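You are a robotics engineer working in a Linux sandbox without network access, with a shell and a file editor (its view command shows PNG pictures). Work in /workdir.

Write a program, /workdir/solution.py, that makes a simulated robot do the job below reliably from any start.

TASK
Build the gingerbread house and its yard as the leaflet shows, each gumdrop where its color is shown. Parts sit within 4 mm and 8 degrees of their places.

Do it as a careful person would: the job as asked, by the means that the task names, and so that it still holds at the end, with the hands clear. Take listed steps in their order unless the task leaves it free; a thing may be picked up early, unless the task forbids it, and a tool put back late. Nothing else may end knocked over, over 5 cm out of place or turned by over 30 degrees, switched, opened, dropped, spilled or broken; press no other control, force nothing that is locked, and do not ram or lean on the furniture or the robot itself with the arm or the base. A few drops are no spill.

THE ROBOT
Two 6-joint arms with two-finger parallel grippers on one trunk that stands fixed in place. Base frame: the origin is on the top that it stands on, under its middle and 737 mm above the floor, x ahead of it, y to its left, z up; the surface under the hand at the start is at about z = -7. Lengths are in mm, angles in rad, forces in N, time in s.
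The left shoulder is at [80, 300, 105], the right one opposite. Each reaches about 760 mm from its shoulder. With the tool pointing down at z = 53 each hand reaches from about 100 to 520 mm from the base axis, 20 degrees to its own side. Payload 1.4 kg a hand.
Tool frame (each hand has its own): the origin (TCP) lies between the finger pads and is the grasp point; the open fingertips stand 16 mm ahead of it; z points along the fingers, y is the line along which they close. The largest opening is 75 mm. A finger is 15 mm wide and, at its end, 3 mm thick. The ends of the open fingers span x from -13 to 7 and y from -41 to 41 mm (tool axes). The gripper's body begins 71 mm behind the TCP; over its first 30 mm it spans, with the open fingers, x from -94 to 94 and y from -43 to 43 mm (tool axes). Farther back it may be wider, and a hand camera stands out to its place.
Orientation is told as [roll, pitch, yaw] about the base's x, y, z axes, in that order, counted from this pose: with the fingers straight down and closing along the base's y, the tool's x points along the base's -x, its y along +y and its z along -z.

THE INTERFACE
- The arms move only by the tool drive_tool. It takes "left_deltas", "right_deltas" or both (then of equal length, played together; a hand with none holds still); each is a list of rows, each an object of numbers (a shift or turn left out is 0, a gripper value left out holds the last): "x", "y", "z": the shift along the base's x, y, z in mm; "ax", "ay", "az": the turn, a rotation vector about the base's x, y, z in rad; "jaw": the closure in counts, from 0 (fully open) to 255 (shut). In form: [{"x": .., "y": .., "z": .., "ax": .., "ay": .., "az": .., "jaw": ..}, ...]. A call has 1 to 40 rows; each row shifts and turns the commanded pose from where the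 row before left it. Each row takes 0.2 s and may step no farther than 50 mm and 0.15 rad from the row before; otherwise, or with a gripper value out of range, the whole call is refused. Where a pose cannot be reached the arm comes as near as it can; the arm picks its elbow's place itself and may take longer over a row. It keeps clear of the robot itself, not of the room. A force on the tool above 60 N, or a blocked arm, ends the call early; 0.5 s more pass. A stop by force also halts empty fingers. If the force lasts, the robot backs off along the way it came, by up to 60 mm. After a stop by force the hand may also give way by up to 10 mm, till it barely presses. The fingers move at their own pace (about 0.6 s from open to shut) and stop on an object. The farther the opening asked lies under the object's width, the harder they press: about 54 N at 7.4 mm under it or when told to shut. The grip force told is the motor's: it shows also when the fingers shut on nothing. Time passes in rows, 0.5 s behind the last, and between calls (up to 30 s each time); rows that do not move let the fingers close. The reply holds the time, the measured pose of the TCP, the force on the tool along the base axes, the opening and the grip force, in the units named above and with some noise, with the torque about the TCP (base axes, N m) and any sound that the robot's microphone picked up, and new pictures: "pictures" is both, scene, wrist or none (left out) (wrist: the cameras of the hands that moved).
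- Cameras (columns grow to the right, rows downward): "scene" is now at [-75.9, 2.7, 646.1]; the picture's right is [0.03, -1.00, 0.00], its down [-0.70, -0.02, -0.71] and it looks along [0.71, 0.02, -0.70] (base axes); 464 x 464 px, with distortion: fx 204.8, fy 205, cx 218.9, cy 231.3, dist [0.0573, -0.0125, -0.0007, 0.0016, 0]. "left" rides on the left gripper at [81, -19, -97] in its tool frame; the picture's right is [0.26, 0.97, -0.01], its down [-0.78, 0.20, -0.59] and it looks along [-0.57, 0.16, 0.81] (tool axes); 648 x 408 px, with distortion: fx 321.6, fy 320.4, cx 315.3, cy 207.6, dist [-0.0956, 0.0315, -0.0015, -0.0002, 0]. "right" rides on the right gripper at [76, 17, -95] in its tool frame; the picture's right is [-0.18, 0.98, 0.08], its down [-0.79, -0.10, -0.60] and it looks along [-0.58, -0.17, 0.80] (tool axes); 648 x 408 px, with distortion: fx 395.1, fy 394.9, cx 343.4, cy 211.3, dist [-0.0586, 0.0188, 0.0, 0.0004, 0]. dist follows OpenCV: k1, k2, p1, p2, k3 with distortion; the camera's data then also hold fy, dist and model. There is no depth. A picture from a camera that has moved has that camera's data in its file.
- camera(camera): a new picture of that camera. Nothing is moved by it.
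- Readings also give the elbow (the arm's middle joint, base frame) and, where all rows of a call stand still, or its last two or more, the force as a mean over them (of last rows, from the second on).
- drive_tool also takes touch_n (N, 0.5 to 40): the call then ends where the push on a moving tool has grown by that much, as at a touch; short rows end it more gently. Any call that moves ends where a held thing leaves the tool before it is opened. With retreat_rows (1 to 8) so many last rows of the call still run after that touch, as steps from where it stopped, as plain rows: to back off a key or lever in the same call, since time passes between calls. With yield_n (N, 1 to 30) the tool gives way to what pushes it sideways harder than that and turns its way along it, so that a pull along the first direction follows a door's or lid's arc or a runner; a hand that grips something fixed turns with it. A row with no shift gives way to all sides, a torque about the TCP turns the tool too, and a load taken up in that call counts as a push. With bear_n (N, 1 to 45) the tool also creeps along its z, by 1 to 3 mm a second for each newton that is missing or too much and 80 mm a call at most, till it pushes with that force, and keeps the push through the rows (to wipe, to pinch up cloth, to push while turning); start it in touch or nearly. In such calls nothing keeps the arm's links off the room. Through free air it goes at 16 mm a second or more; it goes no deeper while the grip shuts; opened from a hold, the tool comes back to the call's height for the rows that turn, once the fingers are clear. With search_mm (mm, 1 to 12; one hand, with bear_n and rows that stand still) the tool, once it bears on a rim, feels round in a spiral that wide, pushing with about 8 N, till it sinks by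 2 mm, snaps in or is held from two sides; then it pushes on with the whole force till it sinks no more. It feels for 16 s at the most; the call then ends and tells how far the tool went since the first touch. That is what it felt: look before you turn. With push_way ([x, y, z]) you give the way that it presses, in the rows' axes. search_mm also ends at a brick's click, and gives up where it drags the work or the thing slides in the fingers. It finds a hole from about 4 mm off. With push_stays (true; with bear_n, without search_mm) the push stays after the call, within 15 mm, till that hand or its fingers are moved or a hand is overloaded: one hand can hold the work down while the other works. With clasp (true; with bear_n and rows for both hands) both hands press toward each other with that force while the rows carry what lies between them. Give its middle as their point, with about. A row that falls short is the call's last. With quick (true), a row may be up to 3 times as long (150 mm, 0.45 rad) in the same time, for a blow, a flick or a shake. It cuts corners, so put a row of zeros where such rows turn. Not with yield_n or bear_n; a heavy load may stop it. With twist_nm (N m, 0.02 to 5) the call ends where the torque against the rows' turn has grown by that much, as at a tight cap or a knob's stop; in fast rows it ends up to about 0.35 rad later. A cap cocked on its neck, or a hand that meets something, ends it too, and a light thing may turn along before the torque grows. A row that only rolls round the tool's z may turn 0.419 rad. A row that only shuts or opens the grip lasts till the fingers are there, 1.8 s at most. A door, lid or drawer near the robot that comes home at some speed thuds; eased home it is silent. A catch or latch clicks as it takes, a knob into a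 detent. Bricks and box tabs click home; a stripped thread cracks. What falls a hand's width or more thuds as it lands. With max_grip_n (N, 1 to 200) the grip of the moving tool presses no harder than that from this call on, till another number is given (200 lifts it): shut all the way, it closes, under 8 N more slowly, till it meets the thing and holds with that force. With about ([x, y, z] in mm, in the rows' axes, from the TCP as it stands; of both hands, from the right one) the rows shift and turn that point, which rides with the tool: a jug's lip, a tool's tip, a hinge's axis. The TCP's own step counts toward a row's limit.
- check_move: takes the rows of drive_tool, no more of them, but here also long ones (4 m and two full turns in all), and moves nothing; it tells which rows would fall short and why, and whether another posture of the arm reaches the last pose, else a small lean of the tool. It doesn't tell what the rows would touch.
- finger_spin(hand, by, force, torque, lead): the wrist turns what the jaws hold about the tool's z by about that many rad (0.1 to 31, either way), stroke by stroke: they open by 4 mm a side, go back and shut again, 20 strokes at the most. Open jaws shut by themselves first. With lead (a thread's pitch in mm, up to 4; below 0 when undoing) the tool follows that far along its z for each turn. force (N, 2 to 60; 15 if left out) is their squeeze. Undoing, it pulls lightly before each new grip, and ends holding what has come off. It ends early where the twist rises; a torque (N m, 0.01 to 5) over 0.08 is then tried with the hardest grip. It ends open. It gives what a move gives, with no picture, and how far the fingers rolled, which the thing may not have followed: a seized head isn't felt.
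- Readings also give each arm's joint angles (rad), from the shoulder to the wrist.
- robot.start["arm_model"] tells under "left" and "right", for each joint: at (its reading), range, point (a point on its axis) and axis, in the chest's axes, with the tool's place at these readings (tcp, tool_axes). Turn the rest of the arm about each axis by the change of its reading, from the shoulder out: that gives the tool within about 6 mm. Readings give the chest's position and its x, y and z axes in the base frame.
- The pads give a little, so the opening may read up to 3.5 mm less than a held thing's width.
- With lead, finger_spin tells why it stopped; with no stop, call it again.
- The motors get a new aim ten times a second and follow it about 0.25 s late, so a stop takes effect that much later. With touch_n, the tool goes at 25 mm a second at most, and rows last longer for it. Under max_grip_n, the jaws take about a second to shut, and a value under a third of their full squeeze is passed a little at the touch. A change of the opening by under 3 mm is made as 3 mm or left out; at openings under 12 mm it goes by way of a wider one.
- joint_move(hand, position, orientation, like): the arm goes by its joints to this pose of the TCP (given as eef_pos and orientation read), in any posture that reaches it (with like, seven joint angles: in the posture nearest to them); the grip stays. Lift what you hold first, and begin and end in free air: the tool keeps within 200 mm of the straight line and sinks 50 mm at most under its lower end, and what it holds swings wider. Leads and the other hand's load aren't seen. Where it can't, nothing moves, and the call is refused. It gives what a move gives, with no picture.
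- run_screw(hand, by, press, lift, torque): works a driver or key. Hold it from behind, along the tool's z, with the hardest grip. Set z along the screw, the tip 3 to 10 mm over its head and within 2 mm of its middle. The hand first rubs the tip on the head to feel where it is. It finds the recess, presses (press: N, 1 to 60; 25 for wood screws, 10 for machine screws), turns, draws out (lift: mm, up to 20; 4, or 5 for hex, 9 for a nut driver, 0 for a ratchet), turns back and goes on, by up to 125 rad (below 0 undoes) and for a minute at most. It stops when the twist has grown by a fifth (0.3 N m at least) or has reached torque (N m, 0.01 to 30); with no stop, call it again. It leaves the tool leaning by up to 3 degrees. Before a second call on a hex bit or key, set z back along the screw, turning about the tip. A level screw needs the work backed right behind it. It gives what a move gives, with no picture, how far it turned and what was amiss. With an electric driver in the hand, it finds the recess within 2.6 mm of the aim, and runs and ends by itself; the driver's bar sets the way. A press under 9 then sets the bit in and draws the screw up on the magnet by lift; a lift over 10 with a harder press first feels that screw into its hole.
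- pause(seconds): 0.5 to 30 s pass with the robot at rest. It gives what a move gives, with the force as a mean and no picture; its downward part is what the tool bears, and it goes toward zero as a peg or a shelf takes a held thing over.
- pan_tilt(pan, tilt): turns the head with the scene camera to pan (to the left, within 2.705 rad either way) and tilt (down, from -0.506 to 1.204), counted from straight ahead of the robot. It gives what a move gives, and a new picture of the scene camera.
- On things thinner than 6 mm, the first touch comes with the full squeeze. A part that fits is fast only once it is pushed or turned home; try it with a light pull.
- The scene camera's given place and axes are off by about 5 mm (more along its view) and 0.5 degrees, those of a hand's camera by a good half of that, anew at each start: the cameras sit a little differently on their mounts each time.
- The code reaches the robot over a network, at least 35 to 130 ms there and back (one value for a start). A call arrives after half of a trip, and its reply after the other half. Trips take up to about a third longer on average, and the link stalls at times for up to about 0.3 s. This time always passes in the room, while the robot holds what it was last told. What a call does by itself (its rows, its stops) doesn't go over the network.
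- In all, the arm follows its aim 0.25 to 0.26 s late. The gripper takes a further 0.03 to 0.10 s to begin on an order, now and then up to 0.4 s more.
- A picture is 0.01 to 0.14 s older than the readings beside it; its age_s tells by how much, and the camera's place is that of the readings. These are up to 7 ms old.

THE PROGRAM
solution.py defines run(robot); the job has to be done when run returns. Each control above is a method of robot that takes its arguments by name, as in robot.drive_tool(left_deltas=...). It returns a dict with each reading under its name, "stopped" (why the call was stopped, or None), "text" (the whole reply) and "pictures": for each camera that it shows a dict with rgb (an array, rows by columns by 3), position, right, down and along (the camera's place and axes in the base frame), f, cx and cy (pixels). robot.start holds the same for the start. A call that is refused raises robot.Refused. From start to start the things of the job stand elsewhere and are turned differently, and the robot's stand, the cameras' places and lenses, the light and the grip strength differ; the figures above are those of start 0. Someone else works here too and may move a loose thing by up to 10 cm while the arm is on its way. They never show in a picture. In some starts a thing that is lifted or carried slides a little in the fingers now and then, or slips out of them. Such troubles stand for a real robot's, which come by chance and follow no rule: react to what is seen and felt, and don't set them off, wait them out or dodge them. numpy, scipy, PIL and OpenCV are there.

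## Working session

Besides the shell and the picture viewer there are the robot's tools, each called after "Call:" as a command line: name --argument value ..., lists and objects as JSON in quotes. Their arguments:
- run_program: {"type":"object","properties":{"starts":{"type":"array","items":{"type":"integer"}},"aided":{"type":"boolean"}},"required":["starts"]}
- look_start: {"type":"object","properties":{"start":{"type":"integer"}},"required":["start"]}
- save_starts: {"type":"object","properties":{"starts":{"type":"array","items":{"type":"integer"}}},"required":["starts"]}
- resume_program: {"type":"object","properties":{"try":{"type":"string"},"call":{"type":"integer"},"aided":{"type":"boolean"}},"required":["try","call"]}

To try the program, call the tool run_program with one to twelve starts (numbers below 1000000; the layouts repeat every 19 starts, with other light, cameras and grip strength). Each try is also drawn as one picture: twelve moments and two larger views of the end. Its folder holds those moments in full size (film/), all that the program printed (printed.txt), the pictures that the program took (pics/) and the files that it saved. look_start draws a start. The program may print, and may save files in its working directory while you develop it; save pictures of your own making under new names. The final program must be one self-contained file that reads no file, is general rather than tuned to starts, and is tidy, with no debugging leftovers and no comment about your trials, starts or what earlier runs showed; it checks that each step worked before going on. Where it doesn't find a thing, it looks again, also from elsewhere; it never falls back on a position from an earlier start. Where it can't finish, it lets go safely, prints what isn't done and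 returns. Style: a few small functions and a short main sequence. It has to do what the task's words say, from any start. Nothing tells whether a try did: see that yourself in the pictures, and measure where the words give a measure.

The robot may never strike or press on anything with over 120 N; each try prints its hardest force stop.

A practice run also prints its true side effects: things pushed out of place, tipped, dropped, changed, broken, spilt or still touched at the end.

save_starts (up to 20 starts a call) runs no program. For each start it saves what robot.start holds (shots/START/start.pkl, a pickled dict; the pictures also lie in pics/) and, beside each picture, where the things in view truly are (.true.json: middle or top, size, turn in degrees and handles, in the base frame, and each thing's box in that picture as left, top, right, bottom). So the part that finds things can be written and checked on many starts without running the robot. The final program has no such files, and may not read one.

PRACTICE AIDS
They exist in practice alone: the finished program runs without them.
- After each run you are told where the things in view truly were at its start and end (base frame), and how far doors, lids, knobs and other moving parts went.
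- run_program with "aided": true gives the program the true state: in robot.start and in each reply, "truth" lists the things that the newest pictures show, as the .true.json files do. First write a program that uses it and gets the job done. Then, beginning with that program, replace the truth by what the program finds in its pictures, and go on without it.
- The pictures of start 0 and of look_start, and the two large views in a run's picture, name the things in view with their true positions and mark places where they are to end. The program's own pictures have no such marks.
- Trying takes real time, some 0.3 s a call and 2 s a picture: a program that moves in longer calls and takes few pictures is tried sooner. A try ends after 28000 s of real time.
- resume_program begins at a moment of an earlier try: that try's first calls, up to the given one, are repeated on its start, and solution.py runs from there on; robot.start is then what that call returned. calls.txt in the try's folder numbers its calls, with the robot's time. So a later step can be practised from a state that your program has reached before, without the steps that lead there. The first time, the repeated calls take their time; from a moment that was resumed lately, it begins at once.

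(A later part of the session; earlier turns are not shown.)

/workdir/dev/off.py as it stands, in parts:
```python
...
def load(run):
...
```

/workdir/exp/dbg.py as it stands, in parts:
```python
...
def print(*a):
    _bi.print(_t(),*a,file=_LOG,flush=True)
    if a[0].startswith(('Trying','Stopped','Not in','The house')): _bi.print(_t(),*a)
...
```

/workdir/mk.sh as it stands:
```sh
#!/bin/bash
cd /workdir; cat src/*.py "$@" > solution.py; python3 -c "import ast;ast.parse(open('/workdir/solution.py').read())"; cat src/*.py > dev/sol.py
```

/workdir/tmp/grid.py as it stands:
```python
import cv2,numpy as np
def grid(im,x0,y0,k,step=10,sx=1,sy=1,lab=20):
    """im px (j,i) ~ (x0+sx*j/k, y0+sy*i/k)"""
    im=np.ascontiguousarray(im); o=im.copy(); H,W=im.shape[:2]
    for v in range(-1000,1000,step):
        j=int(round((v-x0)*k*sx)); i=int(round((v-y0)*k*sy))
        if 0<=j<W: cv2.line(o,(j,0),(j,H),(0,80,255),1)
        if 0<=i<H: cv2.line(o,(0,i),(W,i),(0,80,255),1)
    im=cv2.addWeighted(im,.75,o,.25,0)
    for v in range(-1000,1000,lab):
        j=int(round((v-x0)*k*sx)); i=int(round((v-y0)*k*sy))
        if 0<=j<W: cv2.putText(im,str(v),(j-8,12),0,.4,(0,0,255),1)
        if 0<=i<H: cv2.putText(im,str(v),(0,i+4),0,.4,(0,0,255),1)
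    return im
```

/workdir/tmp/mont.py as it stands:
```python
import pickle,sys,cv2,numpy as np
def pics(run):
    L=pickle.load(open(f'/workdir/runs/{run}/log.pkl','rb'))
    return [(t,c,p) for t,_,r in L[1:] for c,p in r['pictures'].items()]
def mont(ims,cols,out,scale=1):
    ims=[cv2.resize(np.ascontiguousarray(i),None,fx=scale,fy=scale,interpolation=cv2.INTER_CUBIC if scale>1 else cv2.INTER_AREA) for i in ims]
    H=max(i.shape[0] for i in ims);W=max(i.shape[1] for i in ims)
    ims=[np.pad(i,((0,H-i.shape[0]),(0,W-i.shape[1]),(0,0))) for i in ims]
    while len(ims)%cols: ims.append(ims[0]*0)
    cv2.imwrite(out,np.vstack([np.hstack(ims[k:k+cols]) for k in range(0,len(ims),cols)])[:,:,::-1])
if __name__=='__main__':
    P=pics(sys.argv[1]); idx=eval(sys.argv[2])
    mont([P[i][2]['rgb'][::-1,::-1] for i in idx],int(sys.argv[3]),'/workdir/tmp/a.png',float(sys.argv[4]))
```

```bash
cd /workdir && cat src/75* src/80* src/90*
```

```text
def places(colours):
    """The places to be filled, in the leaflet's order; a place gets its part once that sits there."""
    def at(x, y, z=0.0):
        return pose((x, y, z))

    sides = (1, -1)
    goals = ([(GABLE, at(x, 0)) for x in GABLE_X]
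             + [(WALL, at(HOUSE_X, side * 38.85) @ turned(Z, np.pi / 2)) for side in sides[::-1]]
             + [(ROOF, at(HOUSE_X, side * 32.6, 76) @ turned(X, side * np.radians(-42))) for side in sides]
             + [(RIDGE, at(HOUSE_X, 0, 96.1)), (CHIMNEY, at(HOUSE_X, 0, 93.6))]
             + [(kind, at(x, side * y)) for kind, (x, y) in ((FENCE, FENCE_AT), (TREE, TREE_AT)) for side in sides]
             + [(PUMPKIN, at(*PUMPKIN_AT))] + [(GUMDROPS[colour], at(*spot)) for colour, spot in zip(colours, GUMDROPS_AT)])
    return [SimpleNamespace(kind=kind, goal=goal, part=None) for kind, goal in goals]


# ---------------------------------------------------------------- taking and putting

def take(bench, part, leg):
    """Grip a part as the leg tells, and lift it."""
    arm = leg.arm
    bench.park(bench.other(arm))
    arm.set_jaws(leg.opening)
    bench.travel(arm, arm.joints_for(backed_off(arm, part.pose @ leg.hold)))
    arm.settle(backed_off(arm, part.pose @ leg.hold) @ pose(4 * Z), 1.5)
    view = bench.picture(arm)
    view.slack = 0.5
    found = Search(part.shape, [view], bench.others(part)).judge(part.pose, (1.5, 1.5, 0.4, 0.003, 0.003, 0.02))
    if not found.likely or norm(found.middle - part.middle) > 5:
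        raise Trouble(f"the {part.shape.name} isn't where it was")
    part.pose = found.pose
    try:
        for short, tolerance in ((18, 3), (10, 3), (3, 1.5), (0, 0.7)):
            arm.settle(part.pose @ leg.hold @ pose(-short * Z), tolerance)
        if not arm.squeeze(leg.width, HOLDS[part.shape].force):
            raise Trouble(f"the fingers missed the {part.shape.name}")
        arm.held, arm.grip = part, inv(leg.hold)
        arm.settle(sized(leg.lifts[0], 0.5) @ part.pose @ leg.hold, 8)
    except Trouble:
        let_go(arm, leg.opening)
        raise
    arm.slide_to(leg.lifts[0] @ found.pose @ leg.hold, 6)


def let_go(arm, opening):
    arm.held = None
    arm.set_jaws(opening)
    arm.slide_to(backed_off(arm, arm.tool), 6)


def close_search(bench, part, watchers):
    return Search(part.shape, [located(bench, bench.picture(arm)) for arm in watchers], bench.others(part))


def measure_grip(bench, arm, watchers):
    """Find how the held part sits in the fingers, in which it may have slid down."""
    part, search = arm.held, close_search(bench, arm.held, watchers)
    askew = 0.002 if arm.opening < 8 else 0.03
    sigma, down = (3, 1.5, 3, askew, 0.04, askew), -arm.tool[2, :3] * (1, 0, 1)
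    fits = [search.judge(arm.tool @ pose(slid * down) @ arm.grip, sigma, arm.tool) for slid in (0, 4, 8)]
    if not fits[0].sure:
        slips = pose(RANDOM.normal(0, (7, 0, 7), (2000, 3)), RANDOM.normal(0, 0.3 * Y, (2000, 3)))
        fits += [search.judge(frame, sigma, arm.tool) for frame in search.best(arm.tool @ slips @ arm.grip, 4, 200)]
    found = max(fits, key=lambda fit: fit.merit + 0.02 * (fit is fits[0]))
    if found.likely:
        part.pose, arm.grip = found.pose, inv(arm.tool) @ found.pose


def post_watcher(bench, arm, end):
    """Bring the other hand's camera to where it sees the part go to its end; gives the arms that can see it."""
    watcher, part = bench.other(arm), Thing(arm.held.shape, pose(15 * Z) @ end)
    tool = end @ inv(arm.grip)
    postures = np.r_[[arm.joints], arm.joints_for(np.array([tool, backed_off(arm, tool)]))]
    own_way = unit(part.middle - (tool @ arm.mount)[:3, 3])
    dislike = (hiddenness(part, bench.others(arm.held) + [arm.as_thing(joints) for joints in postures[:2]])
               + 2 * (WAYS @ own_way) ** 2 + 2 * abs(WAYS[:, 2] + 0.65))
    for swell in (1.4, 1.9):
        with suppress(Trouble):
            with bench.avoiding([arm.as_thing(joints, swell) for joints in postures]):
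                joints = bench.viewpoint(watcher, part.middle, 170 + 1.3 * norm(part.shape.high - part.shape.middle), dislike)
            bench.travel(watcher, joints)
            if "other arm" not in arm.robot.check_move(**{arm.side + "_deltas": arm.rows_for(postures)[0]})["text"]:
                return [arm, watcher]
    bench.park(watcher)
    return [arm]


def lower(arm, end):
    """Lower the held part to its end, and wiggle it where it catches; True if it got there."""
    def height():
        return arm.held.pose[2, 3] - end[2, 3]

    seat, wiggles = end @ inv(arm.grip), [1.0, 2.0]
    for _ in range(25):
        aim = max(height() - 4, -1.5)
        arm.slide_to(pose(aim * Z) @ seat, 3)
        if height() < 0.3 or aim + 1.5 < height() < 2.8:
            return True
        if height() < aim + 1.5:
            arm.trim(0.2)
        elif height() > aim + 2.8:
            if not wiggles:
                break
            angles = np.linspace(0, 2 * np.pi, 9)
            arm.follow(arm.joints_for(pose(table(wiggles.pop(0) * np.c_[np.cos(angles), np.sin(angles)], aim)) @ seat))
    return False


def put(bench, arm, end, lift, opening):
    """Set the held part down at a pose, under the eyes of both cameras; True if it is then seen there."""
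    part = arm.held
    hover = pose((HOLDS[part.shape].entry + 3) * Z) @ end
    bench.park(bench.other(arm))
    bench.travel(arm, arm.joints_for(lift @ end @ inv(arm.grip)))
    watchers = post_watcher(bench, arm, end)
    for _ in range(8):
        measure_grip(bench, arm, watchers)
        aligned = norm(step_between(part.pose, hover)[:3]) < 1.5
        arm.settle(hover @ inv(arm.grip))
        if aligned:
            if lower(arm, end):
                break
            arm.settle(hover @ inv(arm.grip))
    else:
        raise Trouble(f"the {part.shape.name} doesn't go into its place")
    let_go(arm, opening)
    found = close_search(bench, part, watchers).judge(part.pose, SETTLED)
    part.pose = found.pose
    return found.likely


def set_aside(bench, arm):
    """Set the held part down on a free spot, just as it is held."""
    part = arm.held
    bench.park(bench.other(arm))
    stance = pose(-part.middle * (X + Y) - carry(part.pose, part.shape.edges[:, :3]).min(0) * Z) @ part.pose
    for stage in stages(bench, part) @ stance:
        joints, margins = arm.reach(pose(np.outer((4, 30), Z)) @ stage @ inv(arm.grip))
        if margins.min() > 0.1 and bench.gaps(arm, joints).min() > 0:
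            bench.travel(arm, joints[1])
            lower(arm, stage)
            return let_go(arm, arm.opening + 10)


# ---------------------------------------------------------------- the job

def sits(part, goal):
    """Whether a part is well at its goal, in one of its symmetric turns."""
    off = inv(goal) @ part.pose
    cosines = [off[2, 2]] + [abs(off[0, 0])] * (len(HOLDS[part.shape].symmetries) == 2)
    return norm(carry(off, part.shape.middle) - part.shape.middle) < 3 and min(cosines) > np.cos(np.radians(6))


def advance(bench, part, goal):
    """Take a part one leg toward its goal; True once it is seen to sit there."""
    if not inspect(bench, part):
        look_again(bench, part)
        return False
    if sits(part, goal):
        return True
    leg = plan_move(bench, part, goal)
    take(bench, part, leg)
    return put(bench, leg.arm, leg.end, leg.lifts[1], leg.opening) and sits(part, goal)


def clear_hands(bench):
    """Set down what a hand still holds, and take both hands away."""
    for arm in sorted(bench.arms * 3, key=lambda each: not each.held):
        with suppress(Trouble):
            if arm.held:
                set_aside(bench, arm)
            bench.park(arm)


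def fill(bench, place, plan):
    """Bring one of the parts that are still loose to a place."""
    for _ in range(12):
        spare = [part for part in bench.parts if part.shape is place.kind and all(part is not each.part for each in plan)]
        part = min(spare, key=lambda each: norm(each.middle - place.goal[:3, 3]), default=None)
        try:
            if part is None:
                find_parts(bench, np.ones(len(FLOOR)), 6)
            elif advance(bench, part, place.goal):
                place.part = part
                return
        except Trouble as trouble:
            print(f"Trying again: {trouble}.")
            clear_hands(bench)
        if any(arm.held for arm in bench.arms):
            break
    raise Trouble(f"the {place.kind.name} doesn't get to its place")


def review(bench, plan):
    """Look the whole work over, and take its part from each place that doesn't look right any more."""
    views = []
    for point in grid([-60], (70, -70), [20]).repeat(2, 0) + np.outer((0, 90, 0, 90), X):
        with suppress(Trouble):
            views.append(located(bench, bench.look(bench.nearest_arm(point), point, 250, fresh_slant(point, views) + WAYS @ point / 100)))
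    for place in plan:
        found = Search(place.kind, views, bench.others(place.part)).judge(place.part.pose, SETTLED)
        if not (found.likely and sits(found, place.goal) or inspect(bench, place.part) and sits(place.part, place.goal)):
            place.part = None


def run(robot):
    bench, plan = Bench(robot), places(GUMDROPS)
    try:
        survey(bench)
        plan = places(read_leaflet(bench))
        for place in plan:
            fill(bench, place, plan)
        review(bench, plan)
        for place in plan:
            if place.part is None and place.kind not in (GABLE, WALL, RIDGE):
                fill(bench, place, plan)
    except (Trouble, robot.Refused) as trouble:
        print(f"Stopped: {trouble}.")
    clear_hands(bench)
    missing = [place.kind.name for place in plan if place.part is None]
    print("Not in place: " + ", ".join(missing) + "." if missing else "The house and its yard are built.")
```

```bash
cd /workdir && ./mk.sh exp/dbg.py && ls runs | tail -8
```

```text
022_start45
022_start56
022_start8
023_start45
024_start45
025_start45
026_start45
027_start45
```

Call:
run_program --starts '[45,39,50,48]' --aided true

```text
start 45: the program ran to its end; ended at 1776 s after 932 calls; force stops 0; side effects: none; picture: runs/028_start45/film.png
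truly, at the start (base frame, mm): gingerbread gable middle [388.0, 158.0, 63.0], turned 85.0 degrees; gingerbread wall middle [285.0, 166.0, 41.0], turned 81.0 degrees; gingerbread fence middle [390.0, 306.0, 25.0], turned 100.0 degrees; gingerbread tree middle [262.0, 339.0, 44.0], turned 87.0 degrees; gingerbread roof middle [254.0, -271.0, 27.0], turned 89.0 degrees; gingerbread gable middle [491.0, 160.0, 63.0], turned 95.0 degrees; gingerbread wall middle [320.0, 169.0, 41.0], turned 90.0 degrees; gingerbread fence middle [459.0, 310.0, 25.0], turned 73.0 degrees; gingerbread tree middle [344.0, 309.0, 44.0], turned 87.0 degrees; gingerbread roof middle [344.0, -294.0, 27.0], turned 91.0 degrees; chocolate ridge middle [431.0, -284.0, 22.0], turned 82.0 degrees; wafer chimney middle [188.0, -329.0, 30.0], turned 130.0 degrees; red gumdrop middle [480.0, -445.0, 18.0], turned -43.0 degrees; yellow gumdrop middle [402.0, -467.0, 18.0], turned -4.0 degrees; purple gumdrop middle [361.0, -379.0, 18.0], turned 143.0 degrees; marzipan pumpkin middle [294.0, -407.0, 22.0], turned 162.0 degrees
truly, at the end (base frame, mm): gingerbread gable middle [388.0, -66.0, 71.0], turned 87.0 degrees; gingerbread wall middle [349.0, -25.0, 49.0], turned 177.0 degrees; gingerbread fence middle [233.0, 24.0, 33.0], turned 86.0 degrees; gingerbread tree middle [340.0, -165.0, 52.0], turned 86.0 degrees; gingerbread roof middle [348.0, -24.0, 101.0], turned -3.0 degrees; gingerbread gable middle [306.0, -62.0, 71.0], turned 87.0 degrees; gingerbread wall middle [345.0, -103.0, 49.0], turned -4.0 degrees; gingerbread fence middle [222.0, -136.0, 33.0], turned -94.0 degrees; gingerbread tree middle [353.0, 38.0, 52.0], turned -94.0 degrees; gingerbread roof middle [344.0, -104.0,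 101.0], turned 177.0 degrees; chocolate ridge middle [347.0, -64.0, 119.0], turned -4.0 degrees; wafer chimney middle [347.0, -64.0, 133.0], turned -157.0 degrees; red gumdrop middle [270.0, -39.0, 26.0], turned 42.0 degrees; yellow gumdrop middle [402.0, -467.0, 18.0], turned -4.0 degrees; purple gumdrop middle [361.0, -379.0, 18.0], turned 143.0 degrees; marzipan pumpkin middle [269.0, -139.0, 30.0], turned -129.0 degrees
[343] Trying again: the roof isn't where it was.
[685] Trying again: the pumpkin isn't where it was.
[778] Trying again: the right hand doesn't get to its place.
[792] Trying again: the right hand doesn't get to its place.
[806] Trying again: the right hand doesn't get to its place.
[820] Trying again: the right hand doesn't get to its place.
[834] Trying again: the right hand doesn't get to its place.
[848] Trying again: the right hand doesn't get to its place.
[862] Trying again: the right hand doesn't get to its place.
[876] Trying again: the right hand doesn't get to its place.
[890] Trying again: the right hand doesn't get to its place.
[903] Trying again: the right hand doesn't get to its place.
[917] Trying again: the right hand doesn't get to its place.
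[931] Trying again: the right hand doesn't get to its place.
[932] Stopped: the green gumdrop doesn't get to its place.
[932] Not in place: green gumdrop, yellow gumdrop, purple gumdrop.

start 39: the program ran to its end; ended at 1657 s after 900 calls; force stops 0; side effects: none; picture: runs/028_start39/film.png
truly, at the start (base frame, mm): gingerbread gable middle [362.0, 262.0, 58.0], turned 89.0 degrees; gingerbread wall middle [203.0, 265.0, 36.0], turned 86.0 degrees; gingerbread fence middle [365.0, 402.0, 19.0], turned 87.0 degrees; gingerbread roof middle [222.0, -194.0, 21.0], turned 82.0 degrees; gingerbread gable middle [411.0, 241.0, 58.0], turned 84.0 degrees; gingerbread wall middle [293.0, 264.0, 36.0], turned 89.0 degrees; gingerbread fence middle [434.0, 382.0, 19.0], turned 89.0 degrees; gingerbread roof middle [301.0, -223.0, 21.0], turned 89.0 degrees; chocolate ridge middle [400.0, -203.0, 16.0], turned -129.0 degrees; wafer chimney middle [463.0, -243.0, 24.0], turned -76.0 degrees; green gumdrop middle [462.0, -337.0, 12.0], turned 150.0 degrees; yellow gumdrop middle [153.0, -206.0, 12.0], turned 3.0 degrees; purple gumdrop middle [276.0, -380.0, 12.0], turned -44.0 degrees; marzipan pumpkin middle [403.0, -407.0, 16.0], turned 63.0 degrees; pastry work board middle [318.0, 24.0, 3.0], turned -91.0 degrees; iced cake board middle [283.0, 25.0, 11.0], turned -91.0 degrees
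truly, at the end (base frame, mm): gingerbread gable middle [272.0, 25.0, 66.0], turned 89.0 degrees; gingerbread wall middle [314.0, 64.0, 44.0], turned 179.0 degrees; gingerbread fence middle [194.0, 108.0, 27.0], turned -91.0 degrees; gingerbread tree middle [312.0, -79.0, 47.0], turned -91.0 degrees; gingerbread roof middle [315.0, 64.0, 96.0], turned 179.0 degrees; gingerbread gable middle [356.0, 23.0, 66.0], turned 89.0 degrees; gingerbread wall middle [313.0, -16.0, 44.0], turned 179.0 degrees; gingerbread fence middle [191.0, -56.0, 27.0], turned -91.0 degrees; gingerbread tree middle [315.0, 128.0, 47.0], turned -91.0 degrees; gingerbread roof middle [312.0, -17.0, 96.0], turned 179.0 degrees; chocolate ridge middle [314.0, 25.0, 115.0], turned 179.0 degrees; wafer chimney middle [313.0, 25.0, 129.0], turned -33.0 degrees; red gumdrop middle [235.0, 45.0, 20.0], turned 138.0 degrees; green gumdrop middle [233.0, 5.0, 20.0], turned -164.0 degrees; yellow gumdrop middle [196.0, 46.0, 20.0], turned 100.0 degrees; purple gumdrop middle [195.0, 6.0, 20.0], turned 164.0 degrees
[757] Trying again: the right hand doesn't get to its place.
[900] The house and its yard are built.

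start 50: the program ran to its end; ended at 1149 s after 626 calls; force stops 0; side effects: none; picture: runs/028_start50/film.png
truly, at the start (base frame, mm): gingerbread gable middle [351.0, 242.0, 63.0], turned 86.0 degrees; gingerbread wall middle [218.0, 250.0, 41.0], turned 86.0 degrees; gingerbread fence middle [337.0, 382.0, 25.0], turned 73.0 degrees; gingerbread roof middle [184.0, -206.0, 27.0], turned 68.0 degrees; gingerbread gable middle [406.0, 249.0, 63.0], turned 86.0 degrees; gingerbread wall middle [309.0, 242.0, 41.0], turned 87.0 degrees; gingerbread fence middle [446.0, 371.0, 25.0], turned 95.0 degrees; gingerbread tree middle [293.0, 379.0, 44.0], turned 86.0 degrees; gingerbread roof middle [279.0, -220.0, 27.0], turned 85.0 degrees; chocolate ridge middle [367.0, -229.0, 23.0], turned -95.0 degrees; wafer chimney middle [400.0, -290.0, 30.0], turned 92.0 degrees; red gumdrop middle [286.0, -373.0, 19.0], turned -72.0 degrees; green gumdrop middle [448.0, -311.0, 7.0], turned -26.0 degrees; purple gumdrop middle [404.0, -152.0, 19.0], turned 6.0 degrees; pastry work board middle [298.0, 16.0, 10.0], turned -94.0 degrees; iced cake board middle [265.0, 18.0, 17.0], turned -94.0 degrees
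truly, at the end (base frame, mm): gingerbread gable middle [333.0, 14.0, 70.0], turned 87.0 degrees; gingerbread wall middle [295.0, 54.0, 49.0], turned 176.0 degrees; gingerbread fence middle [183.0, 102.0, 33.0], turned -93.0 degrees; gingerbread tree middle [88.0, 32.0, 33.0], turned 71.0 degrees; gingerbread roof middle [292.0, -23.0, 99.0], turned 177.0 degrees; gingerbread gable middle [253.0, 19.0, 70.0], turned 87.0 degrees; gingerbread wall middle [291.0, -22.0, 49.0], turned 177.0 degrees; gingerbread fence middle [173.0, -54.0, 33.0], turned -93.0 degrees; gingerbread tree middle [300.0, 115.0, 52.0], turned -94.0 degrees; gingerbread roof middle [298.0, 55.0, 99.0], turned 177.0 degrees; chocolate ridge middle [294.0, 17.0, 117.0], turned 177.0 degrees; wafer chimney middle [294.0, 18.0, 130.0], turned 150.0 degrees; red gumdrop middle [286.0, -373.0, 19.0], turned -72.0 degrees; green gumdrop middle [448.0, -311.0, 7.0], turned -26.0 degrees; yellow gumdrop middle [251.0, -393.0, 19.0], turned -96.0 degrees; purple gumdrop middle [404.0, -152.0, 19.0], turned 6.0 degrees
[595] Trying again: the left arm was stopped on its way.
[598] Trying again: the left arm was stopped on its way.
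[601] Trying again: the left arm was stopped on its way.
[604] Trying again: the left arm was stopped on its way.
[607] Trying again: the left arm was stopped on its way.
[610] Trying again: the left arm was stopped on its way.
[613] Trying again: the left arm was stopped on its way.
[616] Trying again: the left arm was stopped on its way.
[619] Trying again: the left arm was stopped on its way.
[622] Trying again: the left arm was stopped on its way.
[625] Trying again: the left arm was stopped on its way.
[626] Stopped: the tree doesn't get to its place.
[626] Not in place: tree, pumpkin, red gumdrop, green gumdrop, yellow gumdrop, purple gumdrop.

start 48: the program ran to its end; ended at 1683 s after 873 calls; force stops 0; side effects: none; picture: runs/028_start48/film.png
truly, at the start (base frame, mm): gingerbread gable middle [333.0, 244.0, 61.0], turned 90.0 degrees; gingerbread wall middle [217.0, 252.0, 39.0], turned 92.0 degrees; gingerbread fence middle [335.0, 387.0, 22.0], turned 90.0 degrees; gingerbread roof middle [234.0, -200.0, 24.0], turned 96.0 degrees; gingerbread gable middle [423.0, 258.0, 61.0], turned 92.0 degrees; gingerbread wall middle [286.0, 254.0, 39.0], turned 92.0 degrees; gingerbread fence middle [402.0, 397.0, 22.0], turned 105.0 degrees; gingerbread tree middle [301.0, 377.0, 42.0], turned 95.0 degrees; gingerbread roof middle [329.0, -212.0, 24.0], turned 99.0 degrees; chocolate ridge middle [415.0, -205.0, 19.0], turned -95.0 degrees; wafer chimney middle [342.0, -396.0, 27.0], turned -5.0 degrees; red gumdrop middle [233.0, -366.0, 16.0], turned -127.0 degrees; yellow gumdrop middle [145.0, -199.0, 2.0], turned -83.0 degrees; purple gumdrop middle [460.0, -324.0, 16.0], turned -60.0 degrees; marzipan pumpkin middle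 [444.0, -356.0, 19.0], turned 158.0 degrees; pastry work board middle [322.0, 19.0, 7.0], turned -88.0 degrees
truly, at the end (base frame, mm): gingerbread gable middle [358.0, 20.0, 69.0], turned 92.0 degrees; gingerbread wall middle [315.0, 57.0, 47.0], turned -178.0 degrees; gingerbread fence middle [194.0, 97.0, 30.0], turned -89.0 degrees; gingerbread tree middle [319.0, -84.0, 50.0], turned -89.0 degrees; gingerbread roof middle [315.0, 58.0, 99.0], turned -178.0 degrees; gingerbread gable middle [275.0, 17.0, 69.0], turned 92.0 degrees; gingerbread wall middle [318.0, -21.0, 47.0], turned -178.0 degrees; gingerbread fence middle [199.0, -66.0, 30.0], turned -89.0 degrees; gingerbread tree middle [314.0, 122.0, 50.0], turned -89.0 degrees; gingerbread roof middle [318.0, -22.0, 99.0], turned 2.0 degrees; chocolate ridge middle [317.0, 18.0, 117.0], turned -179.0 degrees; wafer chimney middle [317.0, 19.0, 131.0], turned 54.0 degrees; red gumdrop middle [149.0, -105.0, 4.0], turned 96.0 degrees; green gumdrop middle [189.0, -376.0, 16.0], turned 99.0 degrees; yellow gumdrop middle [145.0, -199.0, 2.0], turned -83.0 degrees; purple gumdrop middle [460.0, -324.0, 16.0], turned -60.0 degrees
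[803] Trying again: the red gumdrop doesn't go into its place.
[821] Trying again: the right arm was stopped on its way.
[826] Trying again: the right arm was stopped on its way.
[831] Trying again: the right arm was stopped on its way.
[836] Trying again: the right arm was stopped on its way.
[841] Trying again: the right arm was stopped on its way.
[846] Trying again: the right arm was stopped on its way.
[851] Trying again: the right arm was stopped on its way.
[856] Trying again: the right arm was stopped on its way.
[861] Trying again: the right arm was stopped on its way.
[866] Trying again: the right arm was stopped on its way.
[871] Trying again: the right arm was stopped on its way.
[873] Stopped: the red gumdrop doesn't get to its place.
[873] Not in place: red gumdrop, green gumdrop, yellow gumdrop, purple gumdrop.
```

```bash
cd /workdir && for s in 45 50 48 39; do echo == $s; grep "STOP\|SOUND\|CRASH" runs/028_start$s/log.txt | head -4 | cut -c1-700; done; grep "grip" runs/028_start39/log.txt | cut -c1-100
```

```text
== 45
[776]   STOP right None ["right hand out of reach, approached as far as the arm can: row 2 (row 2: the arm would meet the robot's body; short by 4.0 mm and 0.0 rad)"]
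[790]   STOP right None ["right hand out of reach, approached as far as the arm can: row 1 (row 1: the arm would meet the robot's body; short by 7.0 mm and 0.0 rad)"]
[804]   STOP right None ["right hand out of reach, approached as far as the arm can: row 1 (row 1: the arm would meet the robot's body; short by 3.0 mm and 0.0 rad)"]
[818]   STOP right None ["right hand out of reach, approached as far as the arm can: row 1 (row 1: the arm would meet the robot's body; short by 6.0 mm and 0.0 rad)"]
== 50
[594]   STOP left None ["left hand out of reach, approached as far as the arm can: row 13 (row 13: the arm would meet the robot's body; short by 12.0 mm and 0.035 rad)"]
[595]   STOP left None ["left hand out of reach, approached as far as the arm can: row 1 (row 1: the arm would meet the robot's body; short by 11.0 mm and 0.035 rad)"]
[597]   STOP left None ["left hand out of reach, approached as far as the arm can: row 20 (row 20: the arm would meet the robot's body; short by 7.0 mm and 0.017 rad)"]
[598]   STOP left None ["left hand out of reach, approached as far as the arm can: row 1 (row 1: the arm would meet the robot's body; short by 8.0 mm and 0.017 rad)"]
== 48
[673]   STOP left None ["left hand out of reach, approached as far as the arm can: row 32 (row 32: the arm would meet the robot's body; short by 8.0 mm and 0.017 rad)"]
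[674]   STOP left None ["left hand out of reach, approached as far as the arm can: row 1 (row 1: the arm would meet the robot's body; short by 9.0 mm and 0.017 rad)"]
[820]   STOP right None ["right hand out of reach, approached as far as the arm can: row 3 (row 3: the arm would meet the robot's body; short by 12.0 mm and 0.035 rad)"]
[821]   STOP right None ["right hand out of reach, approached as far as the arm can: row 1 (row 1: the arm would meet the robot's body; short by 8.0 mm and 0.017 rad)"]
== 39
[755]   STOP right stopped in row 1 (right hand): the held thing left the tool; the commanded pose is now the measured one ['stopped in row 1 (right hand): the held thing left the tool; the commanded pose is now the measured one']
[93]    grip True w6.2 5.7/8.9 4.8/49.4
[135]    grip True w6.2 5.4/12.8 4.8/49.9
[172]    grip True w6.2 5.4/12.7 4.8/14.9
[224]    grip True w6.2 5.4/12.8 5.4/16.9
[289]    grip True w19.8 18.6/7.5 18.3/8.9 18.0/13.8 18.0/19.7
[331]    grip True w19.8 18.3/7.2 18.3/9.3 18.3/9.8 18.0/14.5
[373]    grip True w21.7 21.3/6.3 21.3/9.5
[443]    grip True w19.3 19.5/6.4
[480]    grip True w6.2 5.7/9.6 4.8/49.4
[520]    grip True w6.2 5.4/13.4
[557]    grip True w6.2 5.4/12.8 4.8/49.8
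[597]    grip True w6.2 5.7/5.9 5.4/10.9 5.1/17.0
[637]    grip True w6.2 5.4/12.4 4.8/15.5
[677]    grip True w28.9 28.5/2.0 28.5/3.9
[717]    grip True w16.0 15.6/0.6 15.0/2.2
[754]    grip True w16.0 15.3/1.6 15.0/2.4
[778]    grip True w16.0 15.3/1.3 15.0/3.3
[816]    grip True w16.0 15.3/2.0
[859]    grip True w16.0 15.6/1.2 15.0/3.4
```

View /workdir/runs/028_start39/film.png

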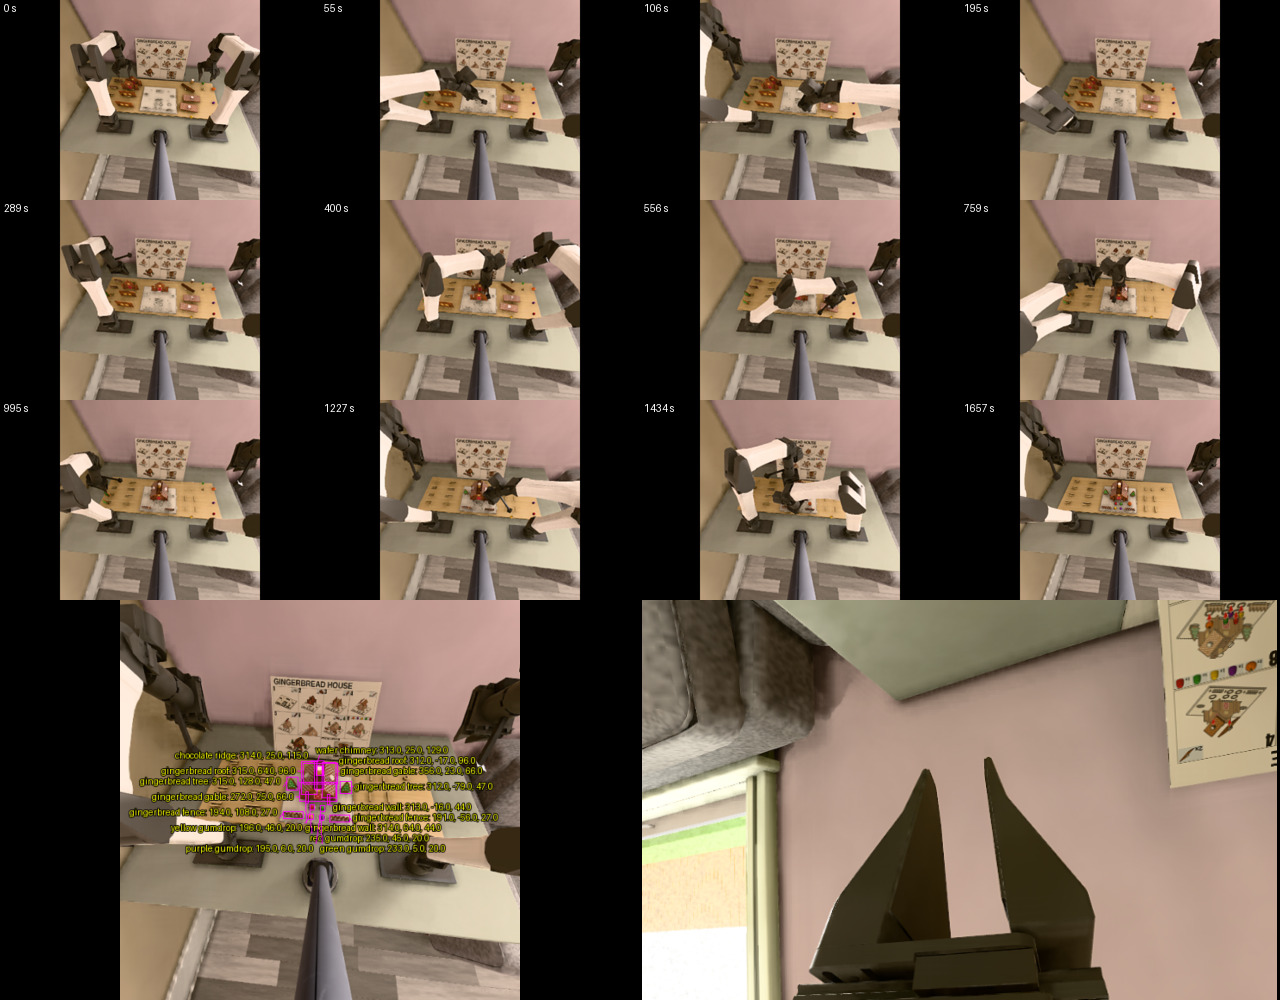

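```bash
cd /workdir && cat dev/off.py dev/ed.py && for s in 45 50 48; do grep -c "STOP" runs/028_start$s/log.txt; done; grep -n -A22 "^\[7[4-5][0-9]\] INSPECT" runs/028_start39/log.txt | cut -c1-200 | head -40; sed -n '/^\[7[4-9][0-9]\]/,/^\[821\]/p' runs/028_start48/log.txt | cut -c1-260
```

```text
import sys,pickle,time
sys.path[:0]=['/workdir/dev','/workdir/tmp']
import sol
from sol import *
from mont import mont
np.set_printoptions(precision=2,suppress=True,linewidth=200)
def offarms(start):
    st=pickle.load(open(f'/workdir/shots/{start}/start.pkl','rb')) if isinstance(start,int) else start
    r=SimpleNamespace(start=st); cp=find_cake(View(st['pictures']['scene']))
    return [Arm(r,s,cp) for s in ('left','right')]
def load(run):
    D=pickle.load(open(f'/workdir/runs/{run}/shots.pkl','rb')); S,st,cal=D[:3]
    B=Bench(SimpleNamespace(start=st))
    for a,(sh,own,sg) in zip(B.arms,cal):
        a.adopt(sh,own); a.sightings=sg; a.reply=dict(a.reply)
    if len(D)>3:
        B.parts=parts_of(D[4])
    B.D=D
    def V(i):
        s=S[i]; a=B.arms[s['side']=='right']; o=B.other(a)
        a.robot.camera=lambda camera:{'pictures':{camera:s['picture']}}
        a.reply[a.side+'_opening']=s['opening']; o.reply[o.side+'_opening']=s['oopen']; o.joints=s['ojoints']; o.play=a.play=0
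        a.note=lambda r:None; a.joints=s['joints']
        return B.picture(a)
    for a in B.arms: learn_colours(a,[V(i) for i in tagged(S,'cake',a.side)])
    return B,S,V
def tagged(S,tag,side=None): return [i for i,s in enumerate(S) if s['tag']==tag and side in (None,s['side'])]
from grid import grid as G
def rect(v,F,x0,x1,y0,y1,k,z=0,step=5,lab=10,gam=.7):
    """plane x-y of frame F, y up"""
    xs=np.arange(x0,x1,1/k); ys=np.arange(y1,y0,-1/k)
    P=np.stack(np.broadcast_arrays(xs[None,:],ys[:,None],float(z)),-1)
    px=v.pixels(P.reshape(-1,3),F).reshape(P.shape[:2]+(2,))
    im=cv2.remap(v.rgb,np.float32(px),None,cv2.INTER_CUBIC)
    im=np.uint8(255*(im/255)**gam)
    return G(im,x0,y1,k,step,1,-1,lab) if step else im
UP=np.eye(4)[:,[1,2,0,3]]
NAMES={'gable':GABLE,'wall':WALL,'fence':FENCE,'tree':TREE,'roof':ROOF,'ridge':RIDGE,'chimney':CHIMNEY,'pumpkin':PUMPKIN,'red':GUMDROPS[RED],'yellow':GUMDROPS[YELLOW],'green':GUMDROPS[GREEN],'purple':GUMDROPS[PURPLE]}
def nameof(t): return next(k for k,v in NAMES.items() if v is t.shape)
def truths(S):
    T={}
    for s in S:
        for t in s['truth'] or []: T[(t['name'],tuple(t['centre']))]=t
    return list(T.values())
def draw(v,things,k=1,occl=True,col=(0,255,255)):
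    im=cv2.resize(np.uint8(255*(v.rgb/255)**.7),None,fx=k,fy=k,interpolation=cv2.INTER_CUBIC)
    for t in things:
        p=carry(t.pose,t.shape.contour(carry(inv(t.pose),v.eye)[0])[0])
        p=p[v.shows(p,things if occl else [t])]
        px=np.int32((v.pixels(p)+.5)*k); im[px[:,1],px[:,0]]=col
    return im
def base2world(B):
    a=B.arms[0]; C=inv(pose(a.shared[:3],a.shared[3:6])@a.given_base)
    bs=[inv(x.base@inv(x.shoulder)) for x in B.arms]
    return pose(np.mean([b[:3,3] for b in bs],0),Z*np.mean([np.arctan2(b[1,0],b[0,0]) for b in bs]))
def truething(t,B,dz=0):
    C=base2world(B); k=B.arms[0].per_mm
    name=next(n for n in NAMES if n in t['name'].split()); sh=NAMES[name]
    c=carry(inv(C),[t['centre']])[0]*k+dz*Z; yaw=np.radians(t['yaw'])-twist(C)[5]-(np.pi/2 if name in('gable','wall','fence','tree') else 0)
    return Thing(sh,pose(c,yaw*Z)@turned(X,np.radians(t['tilt']))@pose(-sh.middle))
def truethings(B,S):
    T=[t for t in truths(S) if any(n in t['name'].split() for n in NAMES)]
    dz=WOOD_Z-np.median([truething(t,B).pose[2,3] for t in T if t['size'][1]<7])
    return [truething(t,B,dz) for t in T]
PAL={GINGER:(150,80,20),WHITE:(255,255,255),RED:(255,0,0),YELLOW:(255,255,0),GREEN:(0,255,0),PURPLE:(200,0,255),ORANGE:(255,140,0),CHOCOLATE:(0,80,255),WAFER:(255,150,200)}
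def classes(v):
    ks=[RED,GREEN,PURPLE,YELLOW,ORANGE,WAFER,WHITE,CHOCOLATE,GINGER]; M=np.stack([v.colours[k] for k in ks]); 
    return np.uint8(np.array([PAL[k] for k in ks])[M.argmax(0)]*(M.max(0)*v.free)[...,None])

def tilt(t): return np.degrees(np.arccos(np.clip(t.pose[2,2],-1,1)))
def report(found,T):
    near=lambda t:min([x for x in T if x.shape is t.shape],key=lambda x:norm(x.middle-t.middle),default=t)
    A=np.array([t.middle for t in found]); D=np.array([near(t).middle-t.middle for t in found]); k=norm(D,axis=1)<25
    M=np.c_[np.ones(len(A)),A[:,1]]; D=D-M@np.linalg.lstsq(M[k],D[k],rcond=None)[0]; out=[]
    for t,d in zip(found,norm(D,axis=1)):
        tt=near(t); bad=d>4.5 or abs(tilt(t)-tilt(tt))>10
        out.append(f"{'**' if bad else ''}{nameof(t)} d{d:.0f} q{t.fit.quality:.2f} m{t.match:.2f}"+(f" t{tilt(t):.0f}/{tilt(tt):.0f}" if tilt(t)>3 or tilt(tt)>3 else ''))
    return out
def crops(vs,p,n=4,r=45,k=2,things=()):
    out=[]
    for v in sorted([v for v in vs if v.shows(np.array([p],float))[0]],key=lambda v:norm(v.eye-p))[:n]:
        c=v.pixels(np.array([p],float))[0]
        out+=[cv2.getRectSubPix(draw(v,things,k),(2*r*k,2*r*k),tuple(map(float,c*k))),cv2.resize(cv2.getRectSubPix(classes(v),(2*r,2*r),tuple(map(float,c))),None,fx=k,fy=k)]
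    return out+[np.zeros((2*r*k,2*r*k,3),np.uint8)]*(2*n-len(out))

def parts_of(L): return [Thing(next(k for k in KIT if k.name==n),p) for n,p in L]
def allviews(B,S,V,tags=('survey','inspect')):
    vs=[]
    for i,s in enumerate(S):
        if s['tag'].startswith(tags): vs.append(V(i)); vs[-1].tag=s['tag']; vs[-1].index=i
    return vs
RUNS=[f'015_start{i}' for i in (39,40,42,43)]+[f'016_start{i}' for i in (45,48,49,50,51,52,53,54,56)]
OLD=[f'013_start{i}' for i in (0,22,6,9,36,8)]
def show(run,calls,k=1,r=110,cols=4,name='tmp/a.png'):
    B,S,V=load(run); out=[]
    for i,s in enumerate(S):
        if s['call'] in calls:
            v=V(i); v.pose=s['pose']; T=parts_of([s['found']] if 'found' in s else s['parts'])
            if r and 'found' in s:
                c=v.pixels(T[0].middle[None])[0]; out.append(cv2.getRectSubPix(draw(v,T,k),(3*r*k,2*r*k),tuple(map(float,c*k))))
            else: out.append(cv2.resize(draw(v,T,1),(3*r*k,2*r*k),interpolation=cv2.INTER_AREA) if r else draw(v,T,k))
            cv2.putText(out[-1],str(s['call']),(2,12),0,.45,(255,0,0))
    out+=[out[0]*0]*(-len(out)%min(cols,len(out)))
    cv2.imwrite(name,np.vstack([np.hstack(out[i:i+cols]) for i in range(0,len(out),cols)])[...,::-1])
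import glob
def _f(n): return n if '/' in n else glob.glob(f'/workdir/src/{n}*')[0]
def sub(n,a,b):
    f=_f(n); s=open(f).read(); assert a in s,(f,a); open(f,'w').write(s.replace(a,b))
def between(n,a,b,new):
    f=_f(n); s=open(f).read(); i=s.index(a); j=s.index(b,i+1) if b else len(s); open(f,'w').write(s[:i]+new+s[j:])
12
22
24
143:[742] INSPECT green gumdrop [ 180.2 -347.4    2.2] moved 0.5 tilt 0 q0.54 m0.79
144-[742]   PLAN right cost 1.5 to [-48.2 -19.2   0. ] hold [ 1.7 -2.9 23.7] tilts 20 20
145-[746]    judge 1 (-0.0 0.1 -0.0 | 0.0 -0.0 0.0) q0.47 m0.68
146-[754]    grip True w16.0 15.3/1.6 15.0/2.4
147-[755]   STOP right stopped in row 1 (right hand): the held thing left the tool; the commanded pose is now the measured one ['stopped in row 1 (right hand): the held thing left the tool; the comman
148-[757] Trying again: the right hand doesn't get to its place.
149-[762] INSPECT green gumdrop [ 178.7 -347.1    2.1] moved 4.8 tilt 0 q0.59 m0.79
150-[762]   PLAN right cost 1.5 to [-48.2 -19.2   0. ] hold [ 1.7 -2.9 23.7] tilts 20 20
151-[767]    judge 1 (-0.4 -0.1 -0.0 | 0.0 -0.0 -0.0) q0.49 m0.70
152-[778]    grip True w16.0 15.3/1.3 15.0/3.3
153-[786]    held 2 (-2.1 0.3 -0.3 | 0.0 0.7 -0.0) q0.38 m0.60
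154-[793]    held 2 (0.0 -0.1 0.1 | -0.0 0.1 0.1) q0.60 m0.60
155-[797]    lower -0.6,-0.0,4.6/0 -0.2,0.0,2.5/0
156-[801]    judge 2 (-0.0 -0.1 -0.6 | -0.2 0.2 0.0) q0.57 m0.70
157-[801]   SITS green gumdrop True [-0.2 -0.1  2. ] tilt 0.2 yaw 30.2
158-[806] INSPECT yellow gumdrop [-122.6 -224.9    0.9] moved 1.8 tilt 0 q0.46 m0.50
159-[806]   PLAN right cost 1.1 to [-84.8  19.2   0. ] hold [-1.3 -0.8 24. ] tilts 0 0
160-[810]    judge 1 (0.5 -0.5 0.0 | 0.0 -0.0 -0.0) q0.49 m0.62
161-[816]    grip True w16.0 15.3/2.0
162-[823]    held 2 (-1.2 0.4 1.2 | 0.1 0.4 0.1) q0.40 m0.45
163-[827]    held 2 (-0.8 -0.5 -0.2 | -0.0 0.3 -0.0) q0.60 m0.58
164-[831]    held 2 (-0.2 -0.2 0.1 | 0.1 0.1 0.1) q0.60 m0.62
165-[839]    lower 0.1,-0.2,4.3/0 0.1,-0.6,0.3/-1 -0.1,-0.5,0.4/0
[741]    lower 0.4,0.3,7.3/4 W0.5,0.5,7.1/3 0.6,0.5,7.1/3 W1.5,0.5,6.7/3 1.4,0.2,6.6/4
[748]    held 2 (16.0 0.3 38.8 | -0.0 -41.0 0.4) q0.12 m-0.26
[755]    held 2 (-33.8 0.1 -3.6 | 0.0 26.3 -0.0) q0.19 m-0.54
[763]    lower 0.9,0.1,6.8/2 W1.9,0.9,6.9/2 1.4,0.9,6.7/4 W1.9,1.4,6.8/3 1.8,1.3,7.2/3
[768]    held 2 (33.5 0.5 30.1 | 0.1 -35.8 0.3) q0.29 m-0.07
[776]    lower 0.2,0.5,6.7/2 0.5,0.5,6.7/3 W2.5,1.1,6.9/1 2.5,1.2,6.5/2 W2.6,1.1,6.4/1 2.2,1.5,6.6/3
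[782]    held 2 (17.8 0.3 41.2 | 0.0 -40.6 0.3) q0.15 m-0.13
[789]    lower 0.6,0.7,6.2/1 0.8,0.5,6.3/2 W1.8,0.8,6.1/2 1.4,0.7,6.5/2 W2.7,2.0,6.2/1 1.7,0.7,6.2/2
[793]    held 2 (17.7 0.2 33.6 | -0.1 -33.1 0.3) q0.22 m-0.33
[800]    lower 1.0,0.7,6.0/1 W2.0,0.6,6.1/-1 2.0,0.6,5.9/1 W2.4,1.5,6.1/0 1.9,1.3,6.1/1
[803] Trying again: the red gumdrop doesn't go into its place.
[815]    lower 0.2,0.1,25.9/1 0.3,0.2,22.3/0 -0.3,-0.5,18.4/0 0.5,0.7,14.5/-1 0.5,0.5,10.4/0 -0.0,0.3,6.4/-0 -0.1,0.1,2.5/0 -0.2,0.3,2.2/4
[820]   STOP right None ["right hand out of reach, approached as far as the arm can: row 3 (row 3: the arm would meet the robot's body; short by 12.0 mm and 0.035 rad)"]
[821]   STOP right None ["right hand out of reach, approached as far as the arm can: row 1 (row 1: the arm would meet the robot's body; short by 8.0 mm and 0.017 rad)"]
```

```bash
cd /workdir && sed -n '/^\[6[7-9][0-9]\]/,/^\[741\]/p' runs/028_start48/log.txt | cut -c1-220; cat tmp/t26.py
```

```text
[673]   STOP left None ["left hand out of reach, approached as far as the arm can: row 32 (row 32: the arm would meet the robot's body; short by 8.0 mm and 0.017 rad)"]
[674]   STOP left None ["left hand out of reach, approached as far as the arm can: row 1 (row 1: the arm would meet the robot's body; short by 9.0 mm and 0.017 rad)"]
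[678]    held 2 (0.6 -1.3 -0.8 | -0.3 0.0 0.0) q0.48 m0.15
[684]    held 2 (0.3 1.0 -0.2 | 0.4 -0.1 -0.0) q0.44 m-0.02
[692]    lower 0.1,-0.2,3.6/1 -1.4,0.4,0.8/1 -0.7,0.2,0.3/2
[696]    judge 2 (0.5 0.7 -0.6 | 0.7 0.0 -0.0) q0.51 m0.54
[696]   SITS pumpkin True [-0.2  0.7 -0.3] tilt 1.1 yaw 14.9
[701] INSPECT red gumdrop [ -63.  -373.     1.8] moved 0.6 tilt 0 q0.56 m0.75
[701]   PLAN right cost 1.7 to [-48.2  19.2   0. ] hold [ 0.8 -0.8 24.9] tilts 30 30
[705]    judge 1 (-0.5 0.4 -0.0 | 0.0 -0.0 -0.0) q0.38 m0.61
[710]    grip True w15.9 15.2/2.2
[718]    held 2 (31.8 -0.1 13.7 | 0.0 -18.6 0.0) q0.38 m0.00
[725]    held 2 (18.9 -0.1 33.9 | 0.0 -39.9 -0.2) q0.22 m-0.30
[732]    held 2 (34.2 -0.1 6.3 | 0.1 -15.4 -0.0) q0.15 m-0.07
[741]    lower 0.4,0.3,7.3/4 W0.5,0.5,7.1/3 0.6,0.5,7.1/3 W1.5,0.5,6.7/3 1.4,0.2,6.6/4
import sys; sys.path[:0]=['dev','tmp']
from off import *
show(sys.argv[1],eval(sys.argv[2]),*map(int,sys.argv[3:]))
```

```bash
cd /workdir && OMP_NUM_THREADS=1 python3 tmp/t26.py 028_start48 "[705,717,718,724,725,747]" 1 0 2; cat > tmp/tr.py <<'E'
import sys,pickle,numpy as np
np.set_printoptions(precision=1,suppress=True,linewidth=200)
D=pickle.load(open(f'/workdir/runs/{sys.argv[1]}/shots.pkl','rb')); side=sys.argv[2]; a,b=map(int,sys.argv[3:5]); name=sys.argv[5] if len(sys.argv)>5 else None
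T={s['call']:s for s in D[0]}
for n in range(a,b+1):
    c,tag,kw,r=D[5][n-1]
    if c=='camera': print(n,c,kw,[(t['centre'],t['tilt']) for t in T[n]['truth'] or [] if name and name in t['name']])
    elif c=='drive_tool': print(n,'%.1f'%r['time'],np.array(r[side+'_eef_pos']),np.array(r[side+'_wrist_force']),r[side+'_opening'],r[side+'_grip_force'],(r['stopped'] or '')[:60])
E
python3 tmp/tr.py 028_start48 right 704 726 "red gum"; python3 tmp/tr.py 028_start39 right 745 760 "green gum"
```

```text
704 1277.2 [ 223.2 -346.1   57.7] [-0.4  0.5  1.2] 25.9 0.0 
705 camera {'camera': 'right'} [([233.0, -366.0, 16.0], 0)]
706 1278.8 [ 226.6 -354.6   42.8] [-0.2 -0.4  0.6] 25.9 0.1 
707 1279.8 [ 226.9 -358.7   34.7] [-0.6  0.1  0.1] 25.9 0.0 
708 1280.8 [ 228.8 -362.5   28.6] [-0.2 -0.7  0. ] 25.9 0.0 
709 1281.9 [ 228.8 -363.7   26.8] [-0.1  0.2  0.3] 25.9 0.1 
710 1282.7 [ 229.1 -363.6   26.7] [-0.6  0.1  1.2] 15.2 2.2 
711 1283.9 [ 229.3 -363.    39.9] [-0.7  0.1 -0.8] 15.2 2.3 
712 1285.4 [ 228.7 -362.3   52.9] [-0.2  0.3 -1. ] 15.2 1.7 
713 1295.4 [162.2  51.5 237.7] [ 0.1 -0.3 -0.9] 15.2 2.3 
714 1299.5 [230.9  38.1  65.5] [0.1 0.7 0.1] 15.2 2.5 
715 1304.9 [230.9  38.   65.5] [0.  0.7 0. ] 15.2 2.4 
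717 camera {'camera': 'right'} [([237.0, 36.0, 50.0], 0)]
718 camera {'camera': 'left'} [([237.0, 36.0, 50.0], 0)]
719 1307.7 [204.4  40.6  46.9] [0.3 1.  0.5] 15.2 2.0 
720 1308.7 [204.6  40.4  47. ] [0.3 0.7 1.6] 15.2 1.6 
721 1309.7 [202.3  41.   46.2] [0.  0.5 2.6] 15.2 2.2 
722 1310.7 [203.4  40.2  45.9] [ 0.1 -0.6  1.4] 15.2 2.3 
723 1311.8 [203.5  40.1  45.9] [-0.3  0.6  1. ] 15.2 2.5 
724 camera {'camera': 'right'} [([206.0, 37.0, 29.0], 7)]
725 camera {'camera': 'left'} [([206.0, 37.0, 29.0], 7)]
726 1313.4 [203.3  40.2  45.9] [1.3 0.5 0.8] 15.2 2.0 
745 1358.2 [ 459.6 -323.5   61.1] [0.5 0.1 0.7] 25.2 0.0 
746 camera {'camera': 'right'} [([462.0, -337.0, 12.0], 0)]
747 1359.9 [ 460.5 -331.4   42. ] [ 0.8 -1.1  0. ] 25.2 0.1 
748 1360.9 [ 462.6 -332.4   35.6] [0.8 0.5 0.8] 25.2 0.0 
749 1361.9 [ 462.2 -334.6   27.6] [-2.5  0.5  0.3] 25.2 0.1 
750 1363.0 [ 463.5 -335.7   26. ] [0.1 0.4 0.9] 25.2 0.0 
751 1364.0 [ 462.7 -335.9   25.4] [ 0.   1.  -0.4] 25.2 0.2 
752 1365.0 [ 462.9 -335.9   25.4] [-0.6  0.2  0.7] 15.3 1.6 
753 1366.4 [ 462.4 -335.7   26.1] [ 0.1 -0.2 -0.2] 19.5 0.2 
754 1367.2 [ 463.1 -335.9   26. ] [ 0.   0.5 -0.2] 15.0 2.4 
755 1367.9 [ 462.2 -334.    30.3] [ 3.1  0.4 -0.4] 15.0 2.7 stopped in row 1 (right hand): the held thing left the tool;
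756 1368.9 [ 462.2 -334.7   29.6] [-0.9 -0.2 -0.5] 25.8 0.0 
757 1371.2 [ 458.7 -320.2   66.2] [-0.3 -1.1 -0.2] 25.8 0.0 
758 1377.5 [ 319.8 -340.3  279.8] [ 0.2  0.2 -0.5] 25.8 0.0 
759 1380.7 [ 465.9 -389.6   64. ] [-0.6  0.   0.1] 25.8 0.1 
760 camera {'camera': 'right'} [([461.0, -338.0, 12.0], 0)]
```

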